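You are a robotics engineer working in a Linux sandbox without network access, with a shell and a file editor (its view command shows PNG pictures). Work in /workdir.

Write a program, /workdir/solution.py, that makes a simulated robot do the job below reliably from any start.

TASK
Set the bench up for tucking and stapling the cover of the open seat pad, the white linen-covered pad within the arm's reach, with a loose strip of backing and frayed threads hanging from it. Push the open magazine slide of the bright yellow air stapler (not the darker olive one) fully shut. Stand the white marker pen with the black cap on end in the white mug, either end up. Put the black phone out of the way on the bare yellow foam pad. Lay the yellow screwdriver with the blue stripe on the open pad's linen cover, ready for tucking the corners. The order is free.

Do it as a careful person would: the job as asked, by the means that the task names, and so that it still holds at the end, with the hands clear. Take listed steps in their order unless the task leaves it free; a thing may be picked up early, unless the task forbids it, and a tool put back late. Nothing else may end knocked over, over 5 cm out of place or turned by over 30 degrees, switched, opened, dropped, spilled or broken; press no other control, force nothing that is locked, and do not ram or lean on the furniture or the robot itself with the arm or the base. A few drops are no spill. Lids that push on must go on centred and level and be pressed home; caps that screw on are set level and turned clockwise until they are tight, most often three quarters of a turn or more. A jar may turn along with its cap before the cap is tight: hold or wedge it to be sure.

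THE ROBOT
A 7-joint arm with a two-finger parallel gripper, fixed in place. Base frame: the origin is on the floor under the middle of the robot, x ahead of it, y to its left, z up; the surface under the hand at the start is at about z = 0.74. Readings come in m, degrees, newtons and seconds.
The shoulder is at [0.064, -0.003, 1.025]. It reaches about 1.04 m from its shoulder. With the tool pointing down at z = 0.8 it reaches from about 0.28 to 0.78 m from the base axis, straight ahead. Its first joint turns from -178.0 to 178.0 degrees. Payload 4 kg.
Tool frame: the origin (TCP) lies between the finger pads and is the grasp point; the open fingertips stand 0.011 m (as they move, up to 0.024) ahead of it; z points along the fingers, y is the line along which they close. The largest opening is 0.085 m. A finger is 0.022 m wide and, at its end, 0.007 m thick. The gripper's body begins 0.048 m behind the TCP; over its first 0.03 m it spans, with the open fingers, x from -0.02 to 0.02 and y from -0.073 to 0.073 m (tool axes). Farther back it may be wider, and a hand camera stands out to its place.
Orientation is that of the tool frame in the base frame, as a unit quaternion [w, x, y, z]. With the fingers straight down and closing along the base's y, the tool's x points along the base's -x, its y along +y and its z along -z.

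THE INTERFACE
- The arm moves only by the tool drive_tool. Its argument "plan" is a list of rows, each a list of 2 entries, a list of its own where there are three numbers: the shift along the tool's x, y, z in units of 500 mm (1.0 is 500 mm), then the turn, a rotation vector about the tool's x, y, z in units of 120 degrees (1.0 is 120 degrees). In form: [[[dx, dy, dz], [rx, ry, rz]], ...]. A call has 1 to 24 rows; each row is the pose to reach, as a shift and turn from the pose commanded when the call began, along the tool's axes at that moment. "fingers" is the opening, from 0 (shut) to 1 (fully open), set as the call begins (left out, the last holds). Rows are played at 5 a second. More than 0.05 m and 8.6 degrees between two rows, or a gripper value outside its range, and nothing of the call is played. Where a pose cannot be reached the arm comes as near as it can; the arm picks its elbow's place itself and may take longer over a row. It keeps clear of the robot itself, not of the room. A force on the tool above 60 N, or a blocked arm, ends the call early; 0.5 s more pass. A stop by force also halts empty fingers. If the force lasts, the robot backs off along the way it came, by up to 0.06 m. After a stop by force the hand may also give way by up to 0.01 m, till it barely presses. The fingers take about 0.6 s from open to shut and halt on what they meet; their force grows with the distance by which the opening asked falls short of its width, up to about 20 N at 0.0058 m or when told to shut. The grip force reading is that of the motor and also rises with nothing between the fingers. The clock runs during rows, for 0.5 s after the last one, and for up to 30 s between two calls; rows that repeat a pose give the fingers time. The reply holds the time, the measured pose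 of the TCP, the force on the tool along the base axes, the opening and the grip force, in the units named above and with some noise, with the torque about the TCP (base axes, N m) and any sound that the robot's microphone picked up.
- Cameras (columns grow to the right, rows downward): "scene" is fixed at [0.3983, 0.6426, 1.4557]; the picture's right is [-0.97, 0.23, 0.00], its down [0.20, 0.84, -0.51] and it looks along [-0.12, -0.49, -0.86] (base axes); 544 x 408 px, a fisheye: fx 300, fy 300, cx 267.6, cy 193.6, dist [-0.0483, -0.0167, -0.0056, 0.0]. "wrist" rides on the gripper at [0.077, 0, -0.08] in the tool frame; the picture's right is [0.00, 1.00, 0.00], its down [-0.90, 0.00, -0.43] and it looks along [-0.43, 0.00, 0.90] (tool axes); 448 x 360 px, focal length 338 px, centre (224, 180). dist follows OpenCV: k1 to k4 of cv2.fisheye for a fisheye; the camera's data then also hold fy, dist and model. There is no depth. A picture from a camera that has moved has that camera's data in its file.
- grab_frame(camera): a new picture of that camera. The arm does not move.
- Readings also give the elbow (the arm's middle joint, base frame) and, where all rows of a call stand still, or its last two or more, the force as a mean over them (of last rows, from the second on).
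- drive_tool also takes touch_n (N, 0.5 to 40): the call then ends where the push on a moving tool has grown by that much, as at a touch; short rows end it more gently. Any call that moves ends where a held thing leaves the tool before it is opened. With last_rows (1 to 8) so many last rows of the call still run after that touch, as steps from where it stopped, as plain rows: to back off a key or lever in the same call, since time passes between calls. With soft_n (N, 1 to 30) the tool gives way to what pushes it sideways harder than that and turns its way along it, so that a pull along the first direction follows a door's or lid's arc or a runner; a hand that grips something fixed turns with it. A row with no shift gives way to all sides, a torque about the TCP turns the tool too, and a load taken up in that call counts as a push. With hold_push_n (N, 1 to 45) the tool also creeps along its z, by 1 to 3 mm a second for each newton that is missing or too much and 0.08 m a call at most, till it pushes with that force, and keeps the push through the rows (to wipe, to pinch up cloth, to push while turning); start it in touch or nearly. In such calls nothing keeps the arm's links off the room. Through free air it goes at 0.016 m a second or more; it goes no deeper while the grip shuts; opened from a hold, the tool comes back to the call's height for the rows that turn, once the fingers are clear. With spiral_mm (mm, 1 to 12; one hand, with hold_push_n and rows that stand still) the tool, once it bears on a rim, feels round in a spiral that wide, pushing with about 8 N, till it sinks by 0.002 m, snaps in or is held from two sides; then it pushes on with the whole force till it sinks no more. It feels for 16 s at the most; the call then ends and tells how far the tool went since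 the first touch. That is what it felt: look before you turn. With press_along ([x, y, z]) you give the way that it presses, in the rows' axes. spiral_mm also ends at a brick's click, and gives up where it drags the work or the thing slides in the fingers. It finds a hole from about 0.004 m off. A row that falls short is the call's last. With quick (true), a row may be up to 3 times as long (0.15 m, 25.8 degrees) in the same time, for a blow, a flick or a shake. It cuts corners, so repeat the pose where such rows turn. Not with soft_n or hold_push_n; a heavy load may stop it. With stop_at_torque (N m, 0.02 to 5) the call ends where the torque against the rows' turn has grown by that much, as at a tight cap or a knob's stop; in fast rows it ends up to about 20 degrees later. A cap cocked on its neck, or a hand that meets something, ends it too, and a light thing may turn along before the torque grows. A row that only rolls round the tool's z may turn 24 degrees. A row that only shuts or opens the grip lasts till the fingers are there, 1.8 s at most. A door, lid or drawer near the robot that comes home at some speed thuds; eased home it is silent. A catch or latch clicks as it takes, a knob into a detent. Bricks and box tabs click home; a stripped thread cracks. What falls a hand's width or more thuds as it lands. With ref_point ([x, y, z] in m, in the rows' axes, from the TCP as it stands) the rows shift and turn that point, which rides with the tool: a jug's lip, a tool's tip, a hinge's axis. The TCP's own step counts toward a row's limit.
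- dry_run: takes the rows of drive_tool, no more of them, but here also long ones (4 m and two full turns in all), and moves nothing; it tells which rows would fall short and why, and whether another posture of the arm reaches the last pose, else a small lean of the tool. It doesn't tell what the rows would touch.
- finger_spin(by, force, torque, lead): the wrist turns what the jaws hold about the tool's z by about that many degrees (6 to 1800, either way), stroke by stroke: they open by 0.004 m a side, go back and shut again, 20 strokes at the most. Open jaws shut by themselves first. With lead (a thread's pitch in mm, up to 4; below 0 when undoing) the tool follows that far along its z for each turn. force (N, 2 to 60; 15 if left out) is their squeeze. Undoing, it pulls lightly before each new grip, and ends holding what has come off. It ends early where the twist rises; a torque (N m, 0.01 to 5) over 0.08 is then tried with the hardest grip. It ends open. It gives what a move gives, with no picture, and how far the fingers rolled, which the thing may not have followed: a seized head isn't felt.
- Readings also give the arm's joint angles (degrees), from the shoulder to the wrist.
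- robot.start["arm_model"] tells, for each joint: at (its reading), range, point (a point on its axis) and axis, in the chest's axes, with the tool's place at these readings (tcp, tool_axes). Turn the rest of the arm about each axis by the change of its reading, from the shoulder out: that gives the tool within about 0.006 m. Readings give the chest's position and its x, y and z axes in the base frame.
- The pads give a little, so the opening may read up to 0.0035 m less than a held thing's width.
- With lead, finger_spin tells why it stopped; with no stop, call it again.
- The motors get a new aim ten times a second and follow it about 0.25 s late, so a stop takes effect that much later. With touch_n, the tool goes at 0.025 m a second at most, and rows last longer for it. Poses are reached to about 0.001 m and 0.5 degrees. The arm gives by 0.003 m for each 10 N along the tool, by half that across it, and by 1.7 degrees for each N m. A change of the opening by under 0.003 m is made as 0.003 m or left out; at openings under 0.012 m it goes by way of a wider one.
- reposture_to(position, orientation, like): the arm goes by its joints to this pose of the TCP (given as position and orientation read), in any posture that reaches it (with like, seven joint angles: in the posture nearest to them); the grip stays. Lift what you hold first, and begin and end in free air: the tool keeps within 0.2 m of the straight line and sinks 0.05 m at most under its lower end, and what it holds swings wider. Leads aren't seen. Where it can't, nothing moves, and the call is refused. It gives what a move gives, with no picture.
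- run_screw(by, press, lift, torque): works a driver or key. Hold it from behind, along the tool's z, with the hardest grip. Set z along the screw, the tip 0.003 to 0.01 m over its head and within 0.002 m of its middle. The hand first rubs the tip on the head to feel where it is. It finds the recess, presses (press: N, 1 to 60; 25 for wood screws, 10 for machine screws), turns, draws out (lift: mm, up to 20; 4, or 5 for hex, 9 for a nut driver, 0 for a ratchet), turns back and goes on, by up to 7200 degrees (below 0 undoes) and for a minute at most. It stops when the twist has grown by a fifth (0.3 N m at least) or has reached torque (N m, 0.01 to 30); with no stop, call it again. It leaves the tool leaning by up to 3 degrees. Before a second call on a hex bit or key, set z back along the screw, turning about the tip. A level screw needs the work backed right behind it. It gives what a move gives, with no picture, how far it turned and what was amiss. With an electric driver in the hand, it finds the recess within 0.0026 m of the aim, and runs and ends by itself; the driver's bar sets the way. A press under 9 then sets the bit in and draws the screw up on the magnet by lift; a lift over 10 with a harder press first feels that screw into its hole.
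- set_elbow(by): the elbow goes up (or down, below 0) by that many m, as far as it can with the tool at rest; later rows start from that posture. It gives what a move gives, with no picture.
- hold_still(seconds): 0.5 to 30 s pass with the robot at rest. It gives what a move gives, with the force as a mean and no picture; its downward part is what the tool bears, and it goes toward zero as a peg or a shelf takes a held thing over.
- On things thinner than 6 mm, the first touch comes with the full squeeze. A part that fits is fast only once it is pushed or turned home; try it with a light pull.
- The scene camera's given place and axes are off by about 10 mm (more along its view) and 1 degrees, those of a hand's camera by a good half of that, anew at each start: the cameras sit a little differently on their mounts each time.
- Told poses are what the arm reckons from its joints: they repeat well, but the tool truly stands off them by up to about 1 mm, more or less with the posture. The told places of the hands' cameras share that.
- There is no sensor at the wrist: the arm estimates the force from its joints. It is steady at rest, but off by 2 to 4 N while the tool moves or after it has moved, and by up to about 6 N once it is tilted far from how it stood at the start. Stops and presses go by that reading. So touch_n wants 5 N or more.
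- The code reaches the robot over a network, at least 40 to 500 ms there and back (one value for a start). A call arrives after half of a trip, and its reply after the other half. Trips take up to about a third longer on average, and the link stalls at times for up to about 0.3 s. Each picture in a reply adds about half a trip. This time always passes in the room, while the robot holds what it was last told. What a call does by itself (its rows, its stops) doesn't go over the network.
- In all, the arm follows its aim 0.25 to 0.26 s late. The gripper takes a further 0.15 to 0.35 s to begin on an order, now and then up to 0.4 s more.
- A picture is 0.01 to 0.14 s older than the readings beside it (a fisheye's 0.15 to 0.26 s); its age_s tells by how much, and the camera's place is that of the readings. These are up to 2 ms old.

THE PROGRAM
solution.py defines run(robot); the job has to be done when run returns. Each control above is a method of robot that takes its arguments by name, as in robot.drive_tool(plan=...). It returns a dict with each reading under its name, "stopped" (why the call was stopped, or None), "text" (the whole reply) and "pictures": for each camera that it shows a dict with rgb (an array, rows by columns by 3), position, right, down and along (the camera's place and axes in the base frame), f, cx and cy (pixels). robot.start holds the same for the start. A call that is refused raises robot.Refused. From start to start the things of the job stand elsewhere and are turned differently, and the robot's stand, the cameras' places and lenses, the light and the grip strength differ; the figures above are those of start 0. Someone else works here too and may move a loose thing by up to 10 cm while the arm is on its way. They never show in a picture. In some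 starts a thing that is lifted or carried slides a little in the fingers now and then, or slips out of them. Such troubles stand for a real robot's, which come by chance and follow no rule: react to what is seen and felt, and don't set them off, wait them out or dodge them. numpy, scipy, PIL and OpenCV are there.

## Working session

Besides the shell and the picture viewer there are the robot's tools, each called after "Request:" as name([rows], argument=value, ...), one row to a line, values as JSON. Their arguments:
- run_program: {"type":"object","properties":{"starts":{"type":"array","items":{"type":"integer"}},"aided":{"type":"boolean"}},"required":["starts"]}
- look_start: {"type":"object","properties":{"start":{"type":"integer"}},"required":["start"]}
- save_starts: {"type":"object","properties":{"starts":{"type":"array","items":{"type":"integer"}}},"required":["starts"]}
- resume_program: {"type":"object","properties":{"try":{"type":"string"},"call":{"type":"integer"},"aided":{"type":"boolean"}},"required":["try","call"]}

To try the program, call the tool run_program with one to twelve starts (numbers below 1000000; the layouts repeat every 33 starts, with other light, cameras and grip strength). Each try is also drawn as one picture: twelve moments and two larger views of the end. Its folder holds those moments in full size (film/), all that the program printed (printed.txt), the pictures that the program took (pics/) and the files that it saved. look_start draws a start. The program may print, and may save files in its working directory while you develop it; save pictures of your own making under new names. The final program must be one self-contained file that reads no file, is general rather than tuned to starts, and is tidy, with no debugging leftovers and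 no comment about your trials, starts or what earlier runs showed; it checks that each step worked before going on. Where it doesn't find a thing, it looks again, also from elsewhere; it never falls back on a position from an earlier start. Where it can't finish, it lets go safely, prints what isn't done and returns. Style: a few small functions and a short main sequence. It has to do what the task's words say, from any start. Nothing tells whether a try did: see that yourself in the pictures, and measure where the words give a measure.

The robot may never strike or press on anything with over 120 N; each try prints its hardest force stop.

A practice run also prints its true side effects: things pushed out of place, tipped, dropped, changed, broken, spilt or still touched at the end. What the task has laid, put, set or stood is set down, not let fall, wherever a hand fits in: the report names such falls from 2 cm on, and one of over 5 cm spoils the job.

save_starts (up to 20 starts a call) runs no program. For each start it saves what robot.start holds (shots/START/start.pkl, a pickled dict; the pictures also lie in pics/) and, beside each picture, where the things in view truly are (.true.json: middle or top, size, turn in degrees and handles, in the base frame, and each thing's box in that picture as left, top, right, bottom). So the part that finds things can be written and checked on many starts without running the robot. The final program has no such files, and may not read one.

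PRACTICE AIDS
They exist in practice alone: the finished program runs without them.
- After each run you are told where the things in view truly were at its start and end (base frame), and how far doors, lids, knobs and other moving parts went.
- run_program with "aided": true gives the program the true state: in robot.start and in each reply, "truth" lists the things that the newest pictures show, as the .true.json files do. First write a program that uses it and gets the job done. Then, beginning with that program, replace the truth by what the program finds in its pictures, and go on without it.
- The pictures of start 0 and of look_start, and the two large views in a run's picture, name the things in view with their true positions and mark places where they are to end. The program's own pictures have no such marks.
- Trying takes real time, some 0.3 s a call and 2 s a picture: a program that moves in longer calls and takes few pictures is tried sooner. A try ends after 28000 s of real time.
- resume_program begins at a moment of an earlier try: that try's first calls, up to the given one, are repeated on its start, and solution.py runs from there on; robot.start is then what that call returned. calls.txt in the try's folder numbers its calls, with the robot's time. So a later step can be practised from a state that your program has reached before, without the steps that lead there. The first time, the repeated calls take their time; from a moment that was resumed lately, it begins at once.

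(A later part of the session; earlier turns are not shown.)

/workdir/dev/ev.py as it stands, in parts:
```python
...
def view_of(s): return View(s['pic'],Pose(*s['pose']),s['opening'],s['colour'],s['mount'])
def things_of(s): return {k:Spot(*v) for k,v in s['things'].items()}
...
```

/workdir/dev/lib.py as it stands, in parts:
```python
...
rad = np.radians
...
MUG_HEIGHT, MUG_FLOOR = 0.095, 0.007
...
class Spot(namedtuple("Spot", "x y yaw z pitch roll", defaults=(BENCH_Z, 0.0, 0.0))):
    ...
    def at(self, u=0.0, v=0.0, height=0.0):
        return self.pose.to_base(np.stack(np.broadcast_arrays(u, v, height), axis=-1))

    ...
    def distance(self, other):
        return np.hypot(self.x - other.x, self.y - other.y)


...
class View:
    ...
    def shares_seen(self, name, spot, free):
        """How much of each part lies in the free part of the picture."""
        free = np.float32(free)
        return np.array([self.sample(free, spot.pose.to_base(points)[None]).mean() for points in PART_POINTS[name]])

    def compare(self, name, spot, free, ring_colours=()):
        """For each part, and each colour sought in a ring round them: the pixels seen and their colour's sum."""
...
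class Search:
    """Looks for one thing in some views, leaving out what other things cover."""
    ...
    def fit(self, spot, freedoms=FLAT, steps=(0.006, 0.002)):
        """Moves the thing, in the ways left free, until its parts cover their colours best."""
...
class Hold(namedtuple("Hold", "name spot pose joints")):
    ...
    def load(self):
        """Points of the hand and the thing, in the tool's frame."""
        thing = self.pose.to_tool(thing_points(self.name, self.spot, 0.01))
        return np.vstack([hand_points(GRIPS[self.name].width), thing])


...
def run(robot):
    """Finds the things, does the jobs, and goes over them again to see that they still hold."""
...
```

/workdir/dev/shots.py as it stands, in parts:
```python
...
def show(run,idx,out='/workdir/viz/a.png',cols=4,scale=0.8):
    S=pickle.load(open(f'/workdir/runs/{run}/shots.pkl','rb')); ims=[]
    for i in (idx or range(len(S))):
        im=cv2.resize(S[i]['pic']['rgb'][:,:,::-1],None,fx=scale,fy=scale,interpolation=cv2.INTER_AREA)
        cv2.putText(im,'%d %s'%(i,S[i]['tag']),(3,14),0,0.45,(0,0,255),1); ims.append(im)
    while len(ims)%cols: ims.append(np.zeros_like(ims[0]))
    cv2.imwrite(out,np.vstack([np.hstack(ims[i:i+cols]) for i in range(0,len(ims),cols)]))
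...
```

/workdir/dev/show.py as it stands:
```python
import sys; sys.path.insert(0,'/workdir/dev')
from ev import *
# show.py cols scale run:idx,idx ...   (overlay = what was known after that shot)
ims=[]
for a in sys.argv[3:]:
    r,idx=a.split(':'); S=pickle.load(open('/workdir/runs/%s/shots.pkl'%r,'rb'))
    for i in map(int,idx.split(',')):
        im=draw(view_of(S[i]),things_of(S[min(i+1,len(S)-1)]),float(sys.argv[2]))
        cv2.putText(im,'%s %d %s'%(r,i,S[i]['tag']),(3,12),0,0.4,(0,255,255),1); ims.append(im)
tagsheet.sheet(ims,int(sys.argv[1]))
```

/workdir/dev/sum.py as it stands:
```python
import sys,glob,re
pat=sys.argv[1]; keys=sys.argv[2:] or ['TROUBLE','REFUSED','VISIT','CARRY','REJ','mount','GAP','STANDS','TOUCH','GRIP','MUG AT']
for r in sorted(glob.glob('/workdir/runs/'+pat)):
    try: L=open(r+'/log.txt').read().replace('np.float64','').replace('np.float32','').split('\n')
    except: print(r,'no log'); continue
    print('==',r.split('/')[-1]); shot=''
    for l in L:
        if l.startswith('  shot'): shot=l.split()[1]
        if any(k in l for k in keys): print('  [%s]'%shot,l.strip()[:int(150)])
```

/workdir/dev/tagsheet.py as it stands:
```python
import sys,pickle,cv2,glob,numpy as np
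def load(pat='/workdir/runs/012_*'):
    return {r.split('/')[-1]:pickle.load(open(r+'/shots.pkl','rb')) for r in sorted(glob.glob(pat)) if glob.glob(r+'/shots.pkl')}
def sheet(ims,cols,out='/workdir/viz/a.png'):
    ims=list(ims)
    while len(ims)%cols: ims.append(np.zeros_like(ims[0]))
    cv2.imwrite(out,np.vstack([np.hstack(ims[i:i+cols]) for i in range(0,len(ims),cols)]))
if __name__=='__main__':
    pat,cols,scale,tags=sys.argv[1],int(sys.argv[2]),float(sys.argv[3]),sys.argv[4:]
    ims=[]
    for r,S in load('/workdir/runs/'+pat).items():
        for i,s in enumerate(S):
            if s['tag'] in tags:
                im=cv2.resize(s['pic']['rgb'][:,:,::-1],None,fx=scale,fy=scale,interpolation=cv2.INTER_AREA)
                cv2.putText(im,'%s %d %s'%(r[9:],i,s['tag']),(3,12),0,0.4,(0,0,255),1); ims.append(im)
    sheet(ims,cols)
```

```bash
cd /workdir; python3 dev/sum.py '025_start34' TROUBLE 'TRUE MOVE' STANDS 'MUG AT' TOUCH GRIP plan | head -30; grep -n -B32 -A14 "^TOUCH marker" runs/025_start34/log.txt | cut -c1-260 | head -80
```

```text
== 025_start34
  [17] plan screwdriver [array([ 0.823, -0.052,  1.   ]), array([10.,  0.]), array([ 13.,  49.,  -0.,  62.,   5.,  60., -29.]), array([0.518, 0.518, 0.828]),
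  [19] GRIP screwdriver 0.0294
  [19] TOUCH screwdriver True 0.0029
  [20] TRUE MOVE screwdriver [0.675 0.137 2.915 0.74  0.    0.   ] [ 0.528  0.465 -1.396  0.796  0.     0.   ]
  [23] plan phone [array([1., 0., 1.]), array([40.,  0.]), array([   0.,   40.,    0.,  109., -118.,  -46.,   45.]), array([ 0.978, -0.051,  0.814]), array([
  [25] GRIP phone 0.08
  [25] TOUCH phone True 0.0034
  [26] TRUE MOVE phone [ 0.518 -0.27   1.658  0.74   0.     0.   ] [ 0.98  -0.051  3.142  0.793  0.     0.   ]
  [29] plan marker [array([2.813, 0.043, 1.   ]), array([0., 7.]), array([-37.,  62.,  -0.,  36.,   0.,  76., -91.]), array([ 0.657, -0.338,  0.858]), array(
  [30] TRUE MOVE mug [ 0.672 -0.328 -0.489  0.74   0.     0.   ] [ 0.687 -0.251 -0.524  0.74   0.     0.   ]
  [31] GRIP marker 0.0205
  [32] TRUE MOVE marker [ 0.62  -0.478  0.925  0.74   0.     0.   ] [ 0.673 -0.328  2.164  0.798  0.     0.   ]
  [32] MUG AT [0.97 0.   0.58 0.99] [13651.     0.  2014.  5630.] Match(quality=(0.3808713267505699), seen=(0.16666667), spot=Spot(x=(0.6177604033700272), y=
  [32] TOUCH marker True -0.0081
  [35] STANDS 0.26104656
  [47] TROUBLE marker the marker was not found
  [50] STANDS 0.26918375
  [62] TROUBLE marker the marker was not found
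  [65] STANDS 0.2831634
  [77] TROUBLE marker the marker was not found
  [80] STANDS 0.28726226
  [88] STANDS 0.26149097
  [100] TROUBLE marker the marker was not found
  [103] STANDS 0.29087
  [115] TROUBLE marker the marker was not found
  [118] STANDS 0.25170547
  [130] TROUBLE marker the marker was not found
  [133] STANDS 0.27717134
  [145] TROUBLE marker the marker was not found
175-   t=303.6 [0.5665, -0.4348, 0.9648] F [-1.1, 0.7, 1.4] w 0.0851 [-40, 36, 1, 78, 0, 41, 0]   
176-  shot 29 look_at/locate
177-    sight marker q 0.90 seen 1.00 ok [ 0.619 -0.479  0.906  0.74   0.     0.   ] err -1.0 0.2 -1.1
178-plan marker [array([2.813, 0.043, 1.   ]), array([0., 7.]), array([-37.,  62.,  -0.,  36.,   0.,  76., -91.]), array([ 0.657, -0.338,  0.858]), array([-56.,  67.,   0.,  68., -90.,  90., -44.])] 3.72
179-   t=314.8 [0.6448, -0.4441, 0.9921] F [-0.9, 1.7, 0.7] w 0.0851 [-37, 52, 1, 36, -1, 75, -91]   
180-   t=316.5 [0.6337, -0.4351, 0.8764] F [0.3, 1.8, 0.2] w 0.0851 [-37, 62, 2, 36, -2, 76, -90]   
181-  shot 30 still_there/reach_round
182-  TRUE MOVE mug [ 0.672 -0.328 -0.489  0.74   0.     0.   ] [ 0.687 -0.251 -0.524  0.74   0.     0.   ]
183-    sight marker q 0.80 seen 0.50 ok [ 0.619 -0.479  0.901  0.74   0.     0.   ] err -1.0 0.0 -1.4
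184-    rivals [0.81]
185-   t=321.0 [0.6336, -0.435, 0.8771] F [0.4, 1.6, 0.4] w 0.0378 [-37, 62, 2, 36, -2, 76, -90]   
186-   t=324.6 [0.6404, -0.4405, 0.808] F [-0.6, 0.6, 1.7] w 0.0378 [-37, 66, 0, 38, 0, 69, -91]   
187-  shot 31 still_there/reach_round
188-    sight marker q 0.72 seen 0.50 ok [ 0.619 -0.479  0.9    0.74   0.     0.   ] err -1.0 0.3 -1.4
189-    rivals [0.73]
190-   t=328.4 [0.6403, -0.4404, 0.8081] F [-0.6, 0.9, 1.5] w 0.0378 [-37, 66, 0, 38, 0, 69, -91]   
191-   t=330.6 [0.6441, -0.4438, 0.7674] F [0.3, 1.1, 0.8] w 0.0378 [-37, 70, 0, 37, 0, 66, -91]   
192-   t=332.6 [0.6441, -0.4438, 0.7676] F [0.4, 0.8, 1.2] w 0.0205 [-37, 70, 0, 37, 0, 66, -91]   
193-GRIP marker 0.0205
194-   t=333.6 [0.6437, -0.4433, 0.7719] F [0.3, 0.4, -0.2] w 0.0205 [-37, 70, 0, 37, 0, 66, -91]   
195-   t=334.9 [0.6439, -0.4438, 0.7882] F [0.2, 1.6, -0.3] w 0.0205 [-37, 69, 1, 36, 0, 68, -91]   
196-dry every row is in reach
197-   t=339.7 [0.6262, -0.3224, 0.9503] F [1.4, -0.2, -0.6] w 0.0205 [-48, 60, -14, 36, -21, 91, -89]   
198-   t=344.3 [0.6555, -0.2942, 0.9752] F [-0.7, 0.4, -2.5] w 0.0205 [-67, 66, -34, 62, -47, 71, -68]   
199-   t=346.8 [0.6572, -0.3379, 0.9633] F [-0.9, 1.0, -0.6] w 0.0205 [-75, 75, -42, 67, -56, 65, -52]   
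200-   t=350.2 [0.6574, -0.3377, 0.9073] F [-0.6, 0.8, 0.3] w 0.0205 [-74, 81, -41, 65, -56, 66, -48]   
201-  shot 32 enter_mug/deliver
202-  TRUE MOVE marker [ 0.62  -0.478  0.925  0.74   0.     0.   ] [ 0.673 -0.328  2.164  0.798  0.     0.   ]
203-MUG AT [0.97 0.   0.58 0.99] [13651.     0.  2014.  5630.] Match(quality=np.float64(0.3808713267505699), seen=np.float32(0.16666667), spot=Spot(x=np.float64(0.6177604033700272), y=np.float64(-0.3604542616688677), yaw=np.float64(0.17850545321468486), z=np.f
204-   t=355.9 [0.6568, -0.3375, 0.8494] F [-1.7, 1.2, 0.1] w 0.0198 [-73, 87, -39, 61, -55, 67, -45] NOT ARRIVED 0.0169 0.4 stopped in row 18: the force on the tool changed by as much as was ask 
205-   t=356.9 [0.6576, -0.3382, 0.8548] F [-1.9, 1.4, -1.0] w 0.0198 [-73, 86, -40, 62, -55, 66, -45]   
206-   t=358.5 [0.6574, -0.3383, 0.8494] F [-0.6, 1.8, -0.6] w 0.0198 [-73, 87, -39, 61, -55, 66, -45] NOT ARRIVED 0.0169 0.3 stopped in row 5: the force on the tool changed by as much as was aske 
207:TOUCH marker True -0.0081
208-   t=360.6 [0.6573, -0.3371, 0.8493] F [-0.8, 1.1, -1.0] w 0.0442 [-73, 87, -39, 62, -55, 66, -44]   
209-   t=361.8 [0.6321, -0.3538, 0.8493] F [-1.2, 0.4, -1.5] w 0.0442 [-75, 87, -38, 62, -54, 69, -45]   
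210-   t=363.2 [0.5647, -0.3972, 0.8491] F [-1.8, 0.1, -0.7] w 0.0442 [-81, 86, -36, 59, -51, 76, -47]   
211-   t=365.2 [0.5694, -0.4279, 1.0463] F [-1.8, 0.8, -0.6] w 0.0442 [-82, 64, -39, 59, -49, 75, -48]   
212-   t=367.5 [0.5696, -0.4278, 1.0466] F [-1.3, 0.4, -0.3] w 0.0851 [-82, 64, -39, 59, -49, 75, -48]   
213-   t=371.4 [0.6085, -0.2923, 1.0143] F [0.1, 1.4, 1.0] w 0.0851 [-29, 27, -1, 82, 1, 45, 0]   
214-  shot 33 look_at/locate
215-    sight mug q 0.90 seen 1.00 ok [ 0.688 -0.25   5.754  0.74   0.     0.   ] err 0.6 1.0 -0.3
216-   t=381.6 [0.6345, -0.0838, 1.011] F [-1.0, 0.2, 2.1] w 0.0851 [23, 43, 1, 100, -96, -76, 25]   
217-   t=383.2 [0.6194, -0.0903, 0.899] F [-1.1, -1.3, 3.2] w 0.0851 [24, 56, 2, 100, -96, -75, 25]   
218-  shot 34 look_at/look_round
219-   t=386.0 [0.6342, -0.084, 1.0096] F [-0.9, -0.6, 1.8] w 0.0851 [24, 43, 2, 100, -96, -75, 26]   
220-   t=396.4 [0.5346, -0.3341, 1.0106] F [-1.5, 1.1, -0.1] w 0.0851 [-66, 43, 1, 100, 96, -77, -26]   
221-   t=397.9 [0.5279, -0.3191, 0.8989] F [-1.8, 0.1, -1.6] w 0.0851 [-66, 56, 1, 100, 96, -77, -25]   
```

View /workdir/runs/025_start34/film.png

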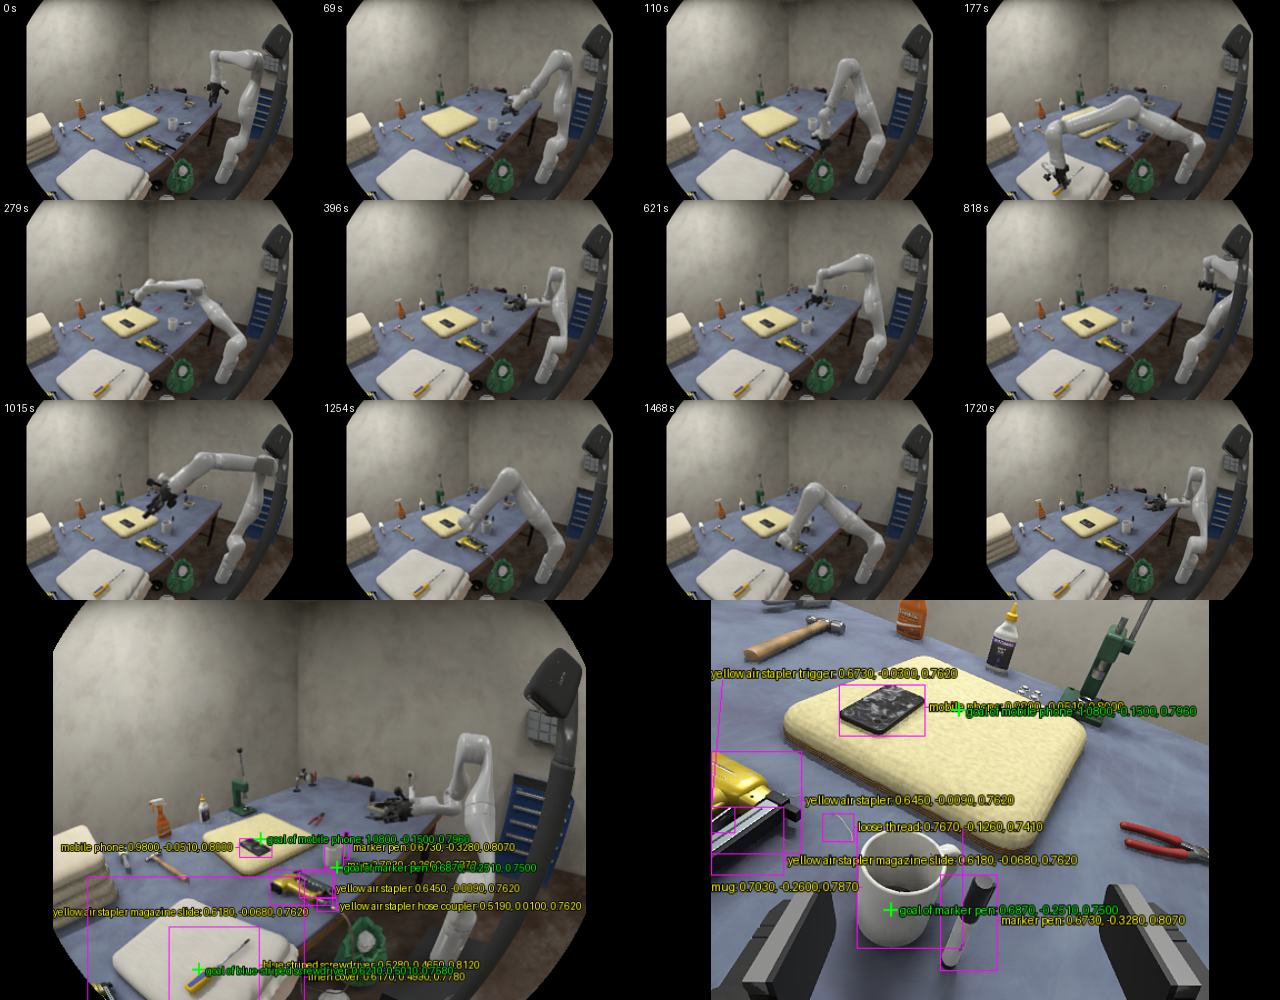

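```bash
cd /workdir; python3 dev/sum.py '025_*' 'MUG AT' 'TOUCH marker' 'plan marker' STANDS | grep -v "STANDS 0.2" | cut -c1-130; cat dev/ev.py; python3 - <<'EOF'
import pickle,glob,subprocess
args=[]
for r in sorted(glob.glob('/workdir/runs/025_*')):
    S=pickle.load(open(r+'/shots.pkl','rb')); idx=[i for i,s in enumerate(S) if s['tag'].startswith('enter_mug')]
    if idx: args.append('%s:%d'%(r.split('/')[-1],idx[-1]))
subprocess.run(['python3','dev/show.py','4','0.8']+args)
EOF
```

```text
== 025_start25
  [29] plan marker [array([ 0.2  , -0.043,  0.   ]), array([30.,  0.]), array([ 24.,  33.,  -0., 109.,  47.,  14., -64.]), array([
  [33] plan marker [array([ 0.208, -0.043,  0.   ]), array([30.,  0.]), array([ 28.,  25.,   0., 126., -98., -13.,  74.]), array([
  [36] MUG AT [1.   0.   0.58 1.  ] [ 3303.     0.  3798. 10991.] Match(quality=(0.7698770660693147), seen=(0.5), spot=Spot(x=(0.7
  [36] TOUCH marker True 0.0004
  [39] STANDS 0.9456841
  [47] STANDS 0.9810335
== 025_start26
  [33] plan marker [array([0.2  , 0.043, 1.   ]), array([30.,  0.]), array([-83.,  35.,  -0., 105., -48.,  20.,  73.]), array([ 0.
  [38] STANDS 7.9459966e-08
  [43] plan marker [array([0.2  , 0.043, 1.   ]), array([40.,  0.]), array([-89.,  33.,  -0., 123.,  63., -24., -34.]), array([ 0.
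  [48] STANDS 1.1083914e-05
  [53] plan marker [array([0.2  , 0.043, 1.   ]), array([40.,  0.]), array([-89.,  33.,  -0., 123.,  64., -24., -34.]), array([ 0.
  [58] STANDS 2.0094163e-05
  [63] plan marker [array([0.2  , 0.043, 1.   ]), array([40.,  0.]), array([-89.,  33.,  -0., 123.,  64., -24., -34.]), array([ 0.
  [66] MUG AT [1.   0.49 0.75 1.  ] [ 4777.   113.  4520. 13058.] Match(quality=(0.7403302927544017), seen=(0.5), spot=Spot(x=(0.0
  [66] TOUCH marker True -0.0005
  [69] STANDS 0.9999391
  [77] STANDS 0.9996952
== 025_start27
  [29] plan marker [array([0.2  , 0.043, 1.   ]), array([30.,  0.]), array([-21.,  47.,  -0.,  79., -32.,  34.,  59.]), array([0.8
  [32] MUG AT [1.   1.   0.62 1.  ] [ 4969.   158.  3459. 10006.] Match(quality=(0.7470076450530854), seen=(0.5), spot=Spot(x=(0.8
  [32] TOUCH marker True -0.0013
  [35] STANDS 0.98016757
  [43] STANDS 0.9662083
== 025_start28
  [36] STANDS 0.0
  [43] plan marker [array([0.2  , 0.043, 1.   ]), array([30.,  0.]), array([ -11.,   27.,    0.,  122., -120.,  -30.,   65.]), arr
  [48] STANDS 0.0
  [53] plan marker [array([ 0.442, -0.043,  0.   ]), array([30.,  0.]), array([-43.,  65.,   0.,  38., -11., 105., 158.]), array([
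  [56] MUG AT [1.   1.   0.66 1.  ] [7424.  557. 3277. 9486.] Match(quality=(0.48859644870406055), seen=(0.5), spot=Spot(x=(0.5506
  [56] TOUCH marker True -0.0002
  [59] STANDS 0.95834845
  [67] STANDS 0.92500895
== 025_start29
  [34] plan marker [array([0.2  , 0.043, 1.   ]), array([30.,  0.]), array([-23.,  31.,  -0., 114.,  19.,   6., -22.]), array([ 0.
  [37] MUG AT [1.   0.   0.59 1.  ] [  682.     0.  3225. 12905.] Match(quality=(0.6879065597641121), seen=(0.39583334), spot=Spot
  [37] TOUCH marker True -0.0016
  [40] STANDS 0.9967633
  [48] STANDS 0.99453425
== 025_start31
  [29] plan marker [array([0.2  , 0.043, 1.   ]), array([40.,  0.]), array([-36.,  35.,   0., 118., 112., -43., -41.]), array([0.6
  [32] MUG AT [0.99 1.   0.51 1.  ] [ 5222.   328.  4647. 13465.] Match(quality=(0.7720427588887543), seen=(0.5), spot=Spot(x=(0.6
  [32] TOUCH marker True -0.0003
  [35] STANDS 0.9797808
  [43] STANDS 0.9676657
== 025_start32
  [29] plan marker [array([ 1.046, -0.043,  0.   ]), array([10.,  0.]), array([  3.,  49.,  -0.,  64.,   9.,  62., -61.]), array([
  [33] plan marker [array([ 0.2  , -0.043,  0.   ]), array([30.,  0.]), array([  16.,   40.,    0.,   93.,   41.,   48., -107.]), 
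  [36] MUG AT [1.   0.   0.37 1.  ] [ 4661.     0.  4591. 12885.] Match(quality=(0.4198972864640659), seen=(0.5), spot=Spot(x=(0.7
  [36] TOUCH marker True 0.0004
  [39] STANDS 0.95731246
  [47] STANDS 0.9569012
== 025_start34
  [29] plan marker [array([2.813, 0.043, 1.   ]), array([0., 7.]), array([-37.,  62.,  -0.,  36.,   0.,  76., -91.]), array([ 0.65
  [32] MUG AT [0.97 0.   0.58 0.99] [13651.     0.  2014.  5630.] Match(quality=(0.3808713267505699), seen=(0.16666667), spot=Spot
  [32] TOUCH marker True -0.0081
== 025_start35
  [30] plan marker [array([0.2  , 0.043, 1.   ]), array([30.,  0.]), array([-68.,  38.,   0.,  98., -43.,  46., 109.]), array([ 0.
  [33] MUG AT [0.93 1.   0.75 1.  ] [ 2742.    82.  4530. 12838.] Match(quality=(0.7783024071922899), seen=(0.5), spot=Spot(x=(0.6
  [33] TOUCH marker True -0.0018
  [36] STANDS 0.9970645
  [44] STANDS 0.9990522
== 025_start39
  [29] plan marker [array([0.2  , 0.043, 1.   ]), array([30.,  0.]), array([-74.,  46.,  -0.,  80., -38.,  51.,  96.]), array([ 0.
  [32] MUG AT [1.   0.   0.54 1.  ] [  639.     0.  3178. 13066.] Match(quality=(0.47951382418135746), seen=(0.39583334), spot=Spo
  [32] TOUCH marker True 0.0020
  [35] STANDS 0.9939415
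  [43] STANDS 0.99559194
== 025_start53
  [29] plan marker [array([ 0.2  , -0.043,  0.   ]), array([30.,  0.]), array([ -1.,  29.,  -0., 117.,  57.,   8., -68.]), array([
  [32] MUG AT [1.   0.95 0.79 1.  ] [5038. 2737. 2886. 8482.] Match(quality=(0.6708599581245901), seen=(0.5), spot=Spot(x=(0.91084
  [32] TOUCH marker True -0.0001
  [35] STANDS 0.94614685
  [43] STANDS 0.9719533
== 025_start66
  [33] plan marker [array([ 0.2  , -0.043,  0.   ]), array([30.,  0.]), array([  26.,   36.,   -0.,  103.,   47.,   39., -104.]), 
  [38] STANDS 0.35879463
  [43] plan marker [array([ 0.2  , -0.043,  0.   ]), array([30.,  0.]), array([  26.,   35.,   -0.,  103.,   47.,   39., -104.]), 
  [48] STANDS 0.40477452
  [53] plan marker [array([ 0.2  , -0.043,  0.   ]), array([30.,  0.]), array([  28.,   36.,   -0.,  103.,   46.,   41., -106.]), 
  [56] MUG AT [1.   1.   0.62 1.  ] [ 6949.   180.  3584. 10254.] Match(quality=(0.6190613611468794), seen=(0.5), spot=Spot(x=(0.7
  [56] TOUCH marker True 0.0011
  [59] STANDS 0.96577084
  [67] STANDS 0.95096725
import sys,time; sys.path.insert(0,'/workdir/dev')
from lib import *
import tagsheet, pickle
np.set_printoptions(linewidth=200,suppress=True,precision=2)
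def views_of(S,mount=None):
    bench=np.array([105.,115,135]); out=[]
    for s in S:
        bench=bench_colour(s['pic']['rgb'],bench)
        out.append(View(s['pic'],Pose(*s['pose']),s['opening'],bench,s['mount'] if mount is None else mount))
    return out
def view_of(s): return View(s['pic'],Pose(*s['pose']),s['opening'],s['colour'],s['mount'])
def things_of(s): return {k:Spot(*v) for k,v in s['things'].items()}
def draw(view,things,scale=1,free=None):
    im=cv2.resize(view.rgb[:,:,::-1],None,fx=scale,fy=scale,interpolation=cv2.INTER_CUBIC)
    for n,sp in (things.items() if isinstance(things,dict) else things):
        for pts in PART_POINTS.get(n,()):
            uv=(view.project(sp.pose.to_base(pts))+0.5)*scale-0.5
            cv2.polylines(im,[cv2.convexHull(np.rint(16*uv).astype(np.int32))],True,(0,0,255),1,cv2.LINE_AA,4)
    m=cv2.resize(view.free if free is None else free,None,fx=scale,fy=scale,interpolation=cv2.INTER_NEAREST)
    cv2.drawContours(im,cv2.findContours(1-m,cv2.RETR_LIST,cv2.CHAIN_APPROX_NONE)[0],-1,(0,255,0),1)
    return im
def err(n,a,t):
    u,v=t.own(a.at()); k=SYMMETRY.get(n,1); return np.array([u*1000,v*1000,np.degrees(wrap((a.yaw-t.yaw)*k)/k)])
```

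View /workdir/viz/a.png

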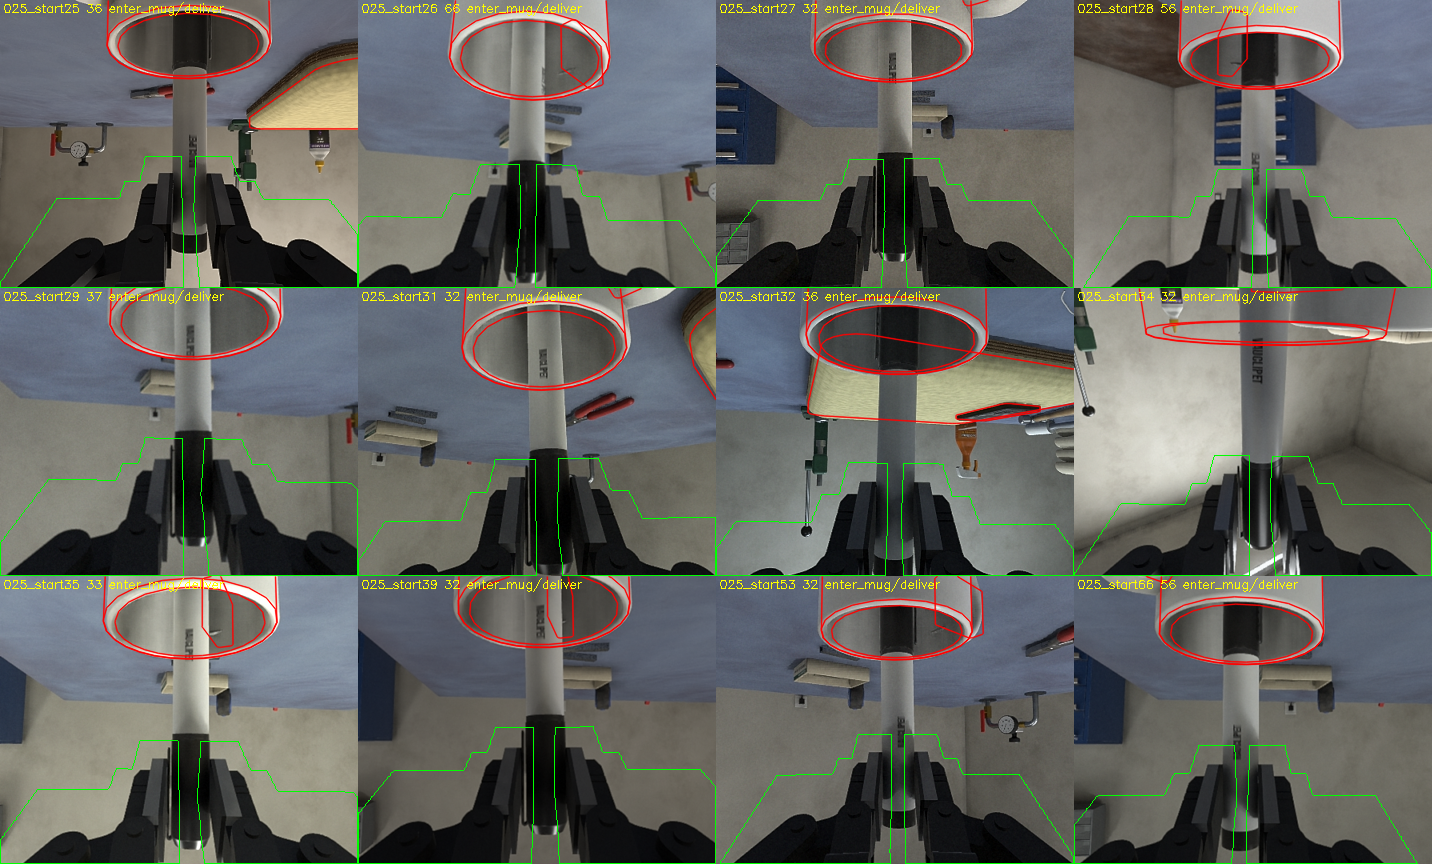

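```bash
cd /workdir; grep -h "^TOUCH marker" runs/*/log.txt | awk '{print $4}' | sort -g | tr '\n' ' '; echo; cat > dev/t20.py <<'EOF'
from ev import *
import glob
for r in sorted(glob.glob('/workdir/runs/0*')):
    try: S=pickle.load(open(r+'/shots.pkl','rb'))
    except Exception: continue
    for i,s in enumerate(S):
        if s['tag'].startswith('enter_mug') and 'colour' in s:
            v=view_of(s); mug=things_of(s)['mug']; d=v.camera.p-mug.at(height=MUG_HEIGHT); dep=np.degrees(np.arcsin(d[2]/np.linalg.norm(d)))
            count,total=v.compare('mug',mug,v.free).T; m=Search('mug',[v],{}).fit(mug)
            out='%s %d dep %.0f open %.2f share %.2f q %.2f d %.1f |'%(r[-11:],i,dep,v.shares_seen('mug',mug,v.free)[3],total[[0,3]].sum()/count[[0,3]].sum(),m.quality,1000*m.spot.distance(mug))
            az=np.arctan2(d[1],d[0])
            for a in (0,90,180):
                f=mug._replace(x=mug.x+0.05*np.cos(az+rad(a)),y=mug.y+0.05*np.sin(az+rad(a)))
                count,total=v.compare('mug',f,v.free).T; m=Search('mug',[v],{}).fit(f)
                out+=' (%.2f q %.2f d %.0f)'%(total[[0,3]].sum()/max(count[[0,3]].sum(),1),m.quality,1000*m.spot.distance(f))
            print(out)
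EOF
cd dev; python3 t20.py
```

```text
-0.0081 -0.0018 -0.0018 -0.0016 -0.0014 -0.0014 -0.0014 -0.0014 -0.0013 -0.0011 -0.0008 -0.0007 -0.0007 -0.0006 -0.0005 -0.0003 -0.0002 -0.0002 -0.0001 0.0001 0.0003 0.0004 0.0004 0.0004 0.0005 0.0005 0.0006 0.0006 0.0006 0.0006 0.0007 0.0009 0.0010 0.0010 0.0011 0.0011 0.0012 0.0014 0.0014 0.0016 0.0016 0.0018 0.0018 0.0020 0.0023 0.0027 0.0038 
/015_start4 37 dep 20 open 1.00 share 0.98 q 0.53 d 2.3 | (0.88 q 0.18 d 21) (0.59 q 0.37 d 62) (0.93 q 0.35 d 22)
016_start10 37 dep 30 open 1.00 share 1.00 q 0.58 d 2.1 | (0.93 q 0.58 d 52) (0.38 q 0.47 d 47) (0.91 q 0.48 d 36)
016_start12 38 dep 23 open 1.00 share 1.00 q 0.65 d 1.8 | (0.95 q 0.32 d 81) (0.35 q 0.49 d 49) (0.90 q 0.47 d 19)
016_start13 35 dep 22 open 1.00 share 1.00 q 0.70 d 0.5 | (0.95 q 0.69 d 50) (0.51 q 0.47 d 57) (0.91 q 0.48 d 22)
016_start16 31 dep 29 open 1.00 share 0.99 q 0.59 d 6.2 | (0.91 q 0.22 d 25) (0.39 q 0.59 d 56) (0.89 q 0.59 d 49)
/016_start3 31 dep 30 open 1.00 share 0.99 q 0.59 d 2.5 | (0.93 q 0.60 d 48) (0.37 q 0.59 d 48) (0.89 q 0.20 d 13)
/016_start8 31 dep 22 open 1.00 share 1.00 q 0.25 d 1.8 | (0.94 q 0.24 d 51) (0.47 q 0.20 d 64) (0.98 q 0.13 d 20)
017_start12 35 dep 22 open 1.00 share 1.00 q 0.66 d 1.1 | (0.95 q 0.66 d 49) (0.35 q 0.51 d 48) (0.90 q 0.47 d 20)
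017_start13 31 dep 22 open 1.00 share 1.00 q 0.74 d 0.6 | (0.96 q 0.74 d 50) (0.50 q 0.48 d 57) (0.91 q 0.47 d 25)
017_start17 35 dep 24 open 1.00 share 1.00 q 0.75 d 2.5 | (0.96 q 0.75 d 47) (0.36 q 0.75 d 49) (0.88 q 0.36 d 14)
017_start18 31 dep 29 open 1.00 share 1.00 q 0.68 d 1.2 | (0.89 q 0.19 d 27) (0.36 q 0.69 d 50) (0.88 q 0.35 d 16)
017_start19 31 dep 26 open 0.82 share 1.00 q 0.71 d 2.1 | (1.00 q 0.71 d 48) (0.31 q 0.70 d 50) (0.85 q 0.42 d 21)
017_start22 31 dep 22 open 1.00 share 1.00 q 0.53 d 1.5 | (0.95 q 0.52 d 49) (0.52 q 0.31 d 68) (0.89 q 0.34 d 27)
017_start23 31 dep 23 open 1.00 share 1.00 q 0.66 d 2.3 | (0.96 q 0.66 d 48) (0.28 q 0.52 d 46) (0.91 q 0.49 d 29)
017_start24 35 dep 26 open 0.82 share 1.00 q 0.48 d 1.2 | (0.99 q 0.29 d 112) (0.45 q 0.48 d 50) (0.88 q 0.33 d 17)
018_start34 46 dep -5 open 1.00 share 1.00 q 0.38 d 77.6 | (0.99 q 0.37 d 12) (0.98 q 0.38 d 101) (1.00 q 0.39 d 191)
018_start34 64 dep 13 open 1.00 share 1.00 q 0.46 d 2.6 | (0.87 q 0.46 d 52) (0.45 q 0.26 d 60) (0.95 q 0.28 d 18)
018_start35 38 dep 24 open 1.00 share 0.99 q 0.78 d 1.3 | (0.95 q 0.78 d 50) (0.27 q 0.78 d 51) (0.90 q 0.78 d 50)
018_start38 36 dep 23 open 1.00 share 1.00 q 0.44 d 2.5 | (0.95 q 0.36 d 65) (0.36 q 0.30 d 59) (0.89 q 0.34 d 23)
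018_start39 62 dep 26 open 0.85 share 1.00 q 0.55 d 1.5 | (1.00 q 0.50 d 80) (0.32 q 0.55 d 50) (0.90 q 0.49 d 23)
018_start40 36 dep 23 open 1.00 share 1.00 q 0.51 d 1.5 | (0.94 q 0.52 d 48) (0.41 q 0.52 d 50) (0.88 q 0.51 d 51)
018_start42 31 dep 25 open 0.99 share 1.00 q 0.46 d 1.3 | (1.00 q 0.46 d 49) (0.35 q 0.47 d 50) (0.86 q 0.47 d 51)
018_start44 40 dep 21 open 1.00 share 1.00 q 0.68 d 3.3 | (0.90 q 0.68 d 47) (0.55 q 0.48 d 62) (0.91 q 0.53 d 38)
018_start47 31 dep 23 open 1.00 share 1.00 q 0.69 d 2.2 | (0.99 q 0.68 d 48) (0.37 q 0.41 d 48) (0.90 q 0.40 d 19)
018_start48 37 dep 21 open 1.00 share 1.00 q 0.71 d 2.4 | (0.88 q 0.71 d 48) (0.34 q 0.71 d 50) (0.91 q 0.71 d 52)
018_start53 43 dep 21 open 1.00 share 0.99 q 0.69 d 0.7 | (0.88 q 0.69 d 50) (0.33 q 0.56 d 46) (0.92 q 0.41 d 13)
018_start54 36 dep 23 open 1.00 share 1.00 q 0.39 d 1.5 | (0.98 q 0.39 d 49) (0.39 q 0.39 d 50) (0.88 q 0.29 d 25)
018_start66 48 dep 21 open 1.00 share 1.00 q 0.67 d 3.0 | (0.91 q 0.68 d 47) (0.46 q 0.37 d 79) (0.94 q 0.32 d 20)
019_start25 51 dep 23 open 1.00 share 1.00 q 0.77 d 2.6 | (0.95 q 0.77 d 47) (0.36 q 0.77 d 50) (0.88 q 0.30 d 21)
019_start28 64 dep 21 open 1.00 share 1.00 q 0.52 d 1.4 | (0.93 q 0.52 d 48) (0.37 q 0.52 d 50) (0.90 q 0.52 d 51)
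019_start29 51 dep 9 open 0.83 share 1.00 q 0.13 d 5.9 | (1.00 q 0.13 d 44) (0.49 q 0.14 d 22) (1.00 q 0.03 d 20)
019_start35 58 dep 23 open 1.00 share 0.98 q 0.68 d 1.5 | (0.97 q 0.68 d 51) (0.45 q 0.68 d 49) (0.87 q 0.45 d 28)
019_start39 51 dep 25 open 0.89 share 1.00 q 0.56 d 1.9 | (1.00 q 0.56 d 48) (0.29 q 0.56 d 50) (0.88 q 0.56 d 51)
022_start35 76 dep 29 open 1.00 share 0.99 q 0.80 d 4.1 | (0.88 q 0.80 d 46) (0.36 q 0.80 d 49) (0.88 q 0.26 d 12)
023_start35 36 dep 23 open 1.00 share 1.00 q 0.78 d 2.0 | (0.93 q 0.78 d 48) (0.27 q 0.78 d 51) (0.90 q 0.78 d 52)
024_start28 34 dep 21 open 1.00 share 1.00 q 0.49 d 1.2 | (0.87 q 0.49 d 51) (0.36 q 0.49 d 51) (0.91 q 0.48 d 49)
025_start25 36 dep 23 open 1.00 share 1.00 q 0.77 d 1.3 | (0.97 q 0.77 d 49) (0.35 q 0.40 d 77) (0.88 q 0.24 d 25)
025_start26 66 dep 30 open 1.00 share 1.00 q 0.74 d 0.7 | (0.92 q 0.73 d 49) (0.33 q 0.75 d 50) (0.90 q 0.73 d 51)
025_start27 32 dep 22 open 1.00 share 1.00 q 0.75 d 2.2 | (0.96 q 0.75 d 48) (0.36 q 0.46 d 47) (0.90 q 0.37 d 19)
025_start28 56 dep 21 open 1.00 share 1.00 q 0.49 d 1.4 | (0.87 q 0.49 d 49) (0.45 q 0.32 d 64) (0.93 q 0.22 d 19)
025_start29 37 dep 25 open 0.95 share 1.00 q 0.69 d 2.7 | (1.00 q 0.69 d 47) (0.33 q 0.69 d 50) (0.89 q 0.38 d 20)
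025_start31 32 dep 29 open 1.00 share 1.00 q 0.77 d 3.2 | (0.94 q 0.77 d 47) (0.31 q 0.46 d 49) (0.88 q 0.41 d 18)
025_start32 36 dep 22 open 1.00 share 1.00 q 0.42 d 1.7 | (0.93 q 0.43 d 53) (0.43 q 0.14 d 52) (0.90 q 0.42 d 48)
025_start34 32 dep -5 open 1.00 share 0.97 q 0.38 d 64.6 | (0.98 q 0.38 d 15) (0.91 q 0.38 d 85) (0.99 q 0.38 d 115)
025_start35 33 dep 24 open 1.00 share 0.99 q 0.78 d 1.4 | (0.95 q 0.78 d 51) (0.27 q 0.78 d 51) (0.90 q 0.78 d 50)
025_start39 32 dep 25 open 0.92 share 1.00 q 0.48 d 2.0 | (1.00 q 0.47 d 48) (0.32 q 0.47 d 50) (0.91 q 0.50 d 22)
025_start53 32 dep 21 open 1.00 share 1.00 q 0.67 d 1.0 | (0.91 q 0.67 d 49) (0.31 q 0.68 d 49) (0.93 q 0.35 d 23)
025_start66 56 dep 21 open 1.00 share 1.00 q 0.62 d 3.0 | (0.93 q 0.62 d 47) (0.48 q 0.33 d 76) (0.95 q 0.29 d 18)
```

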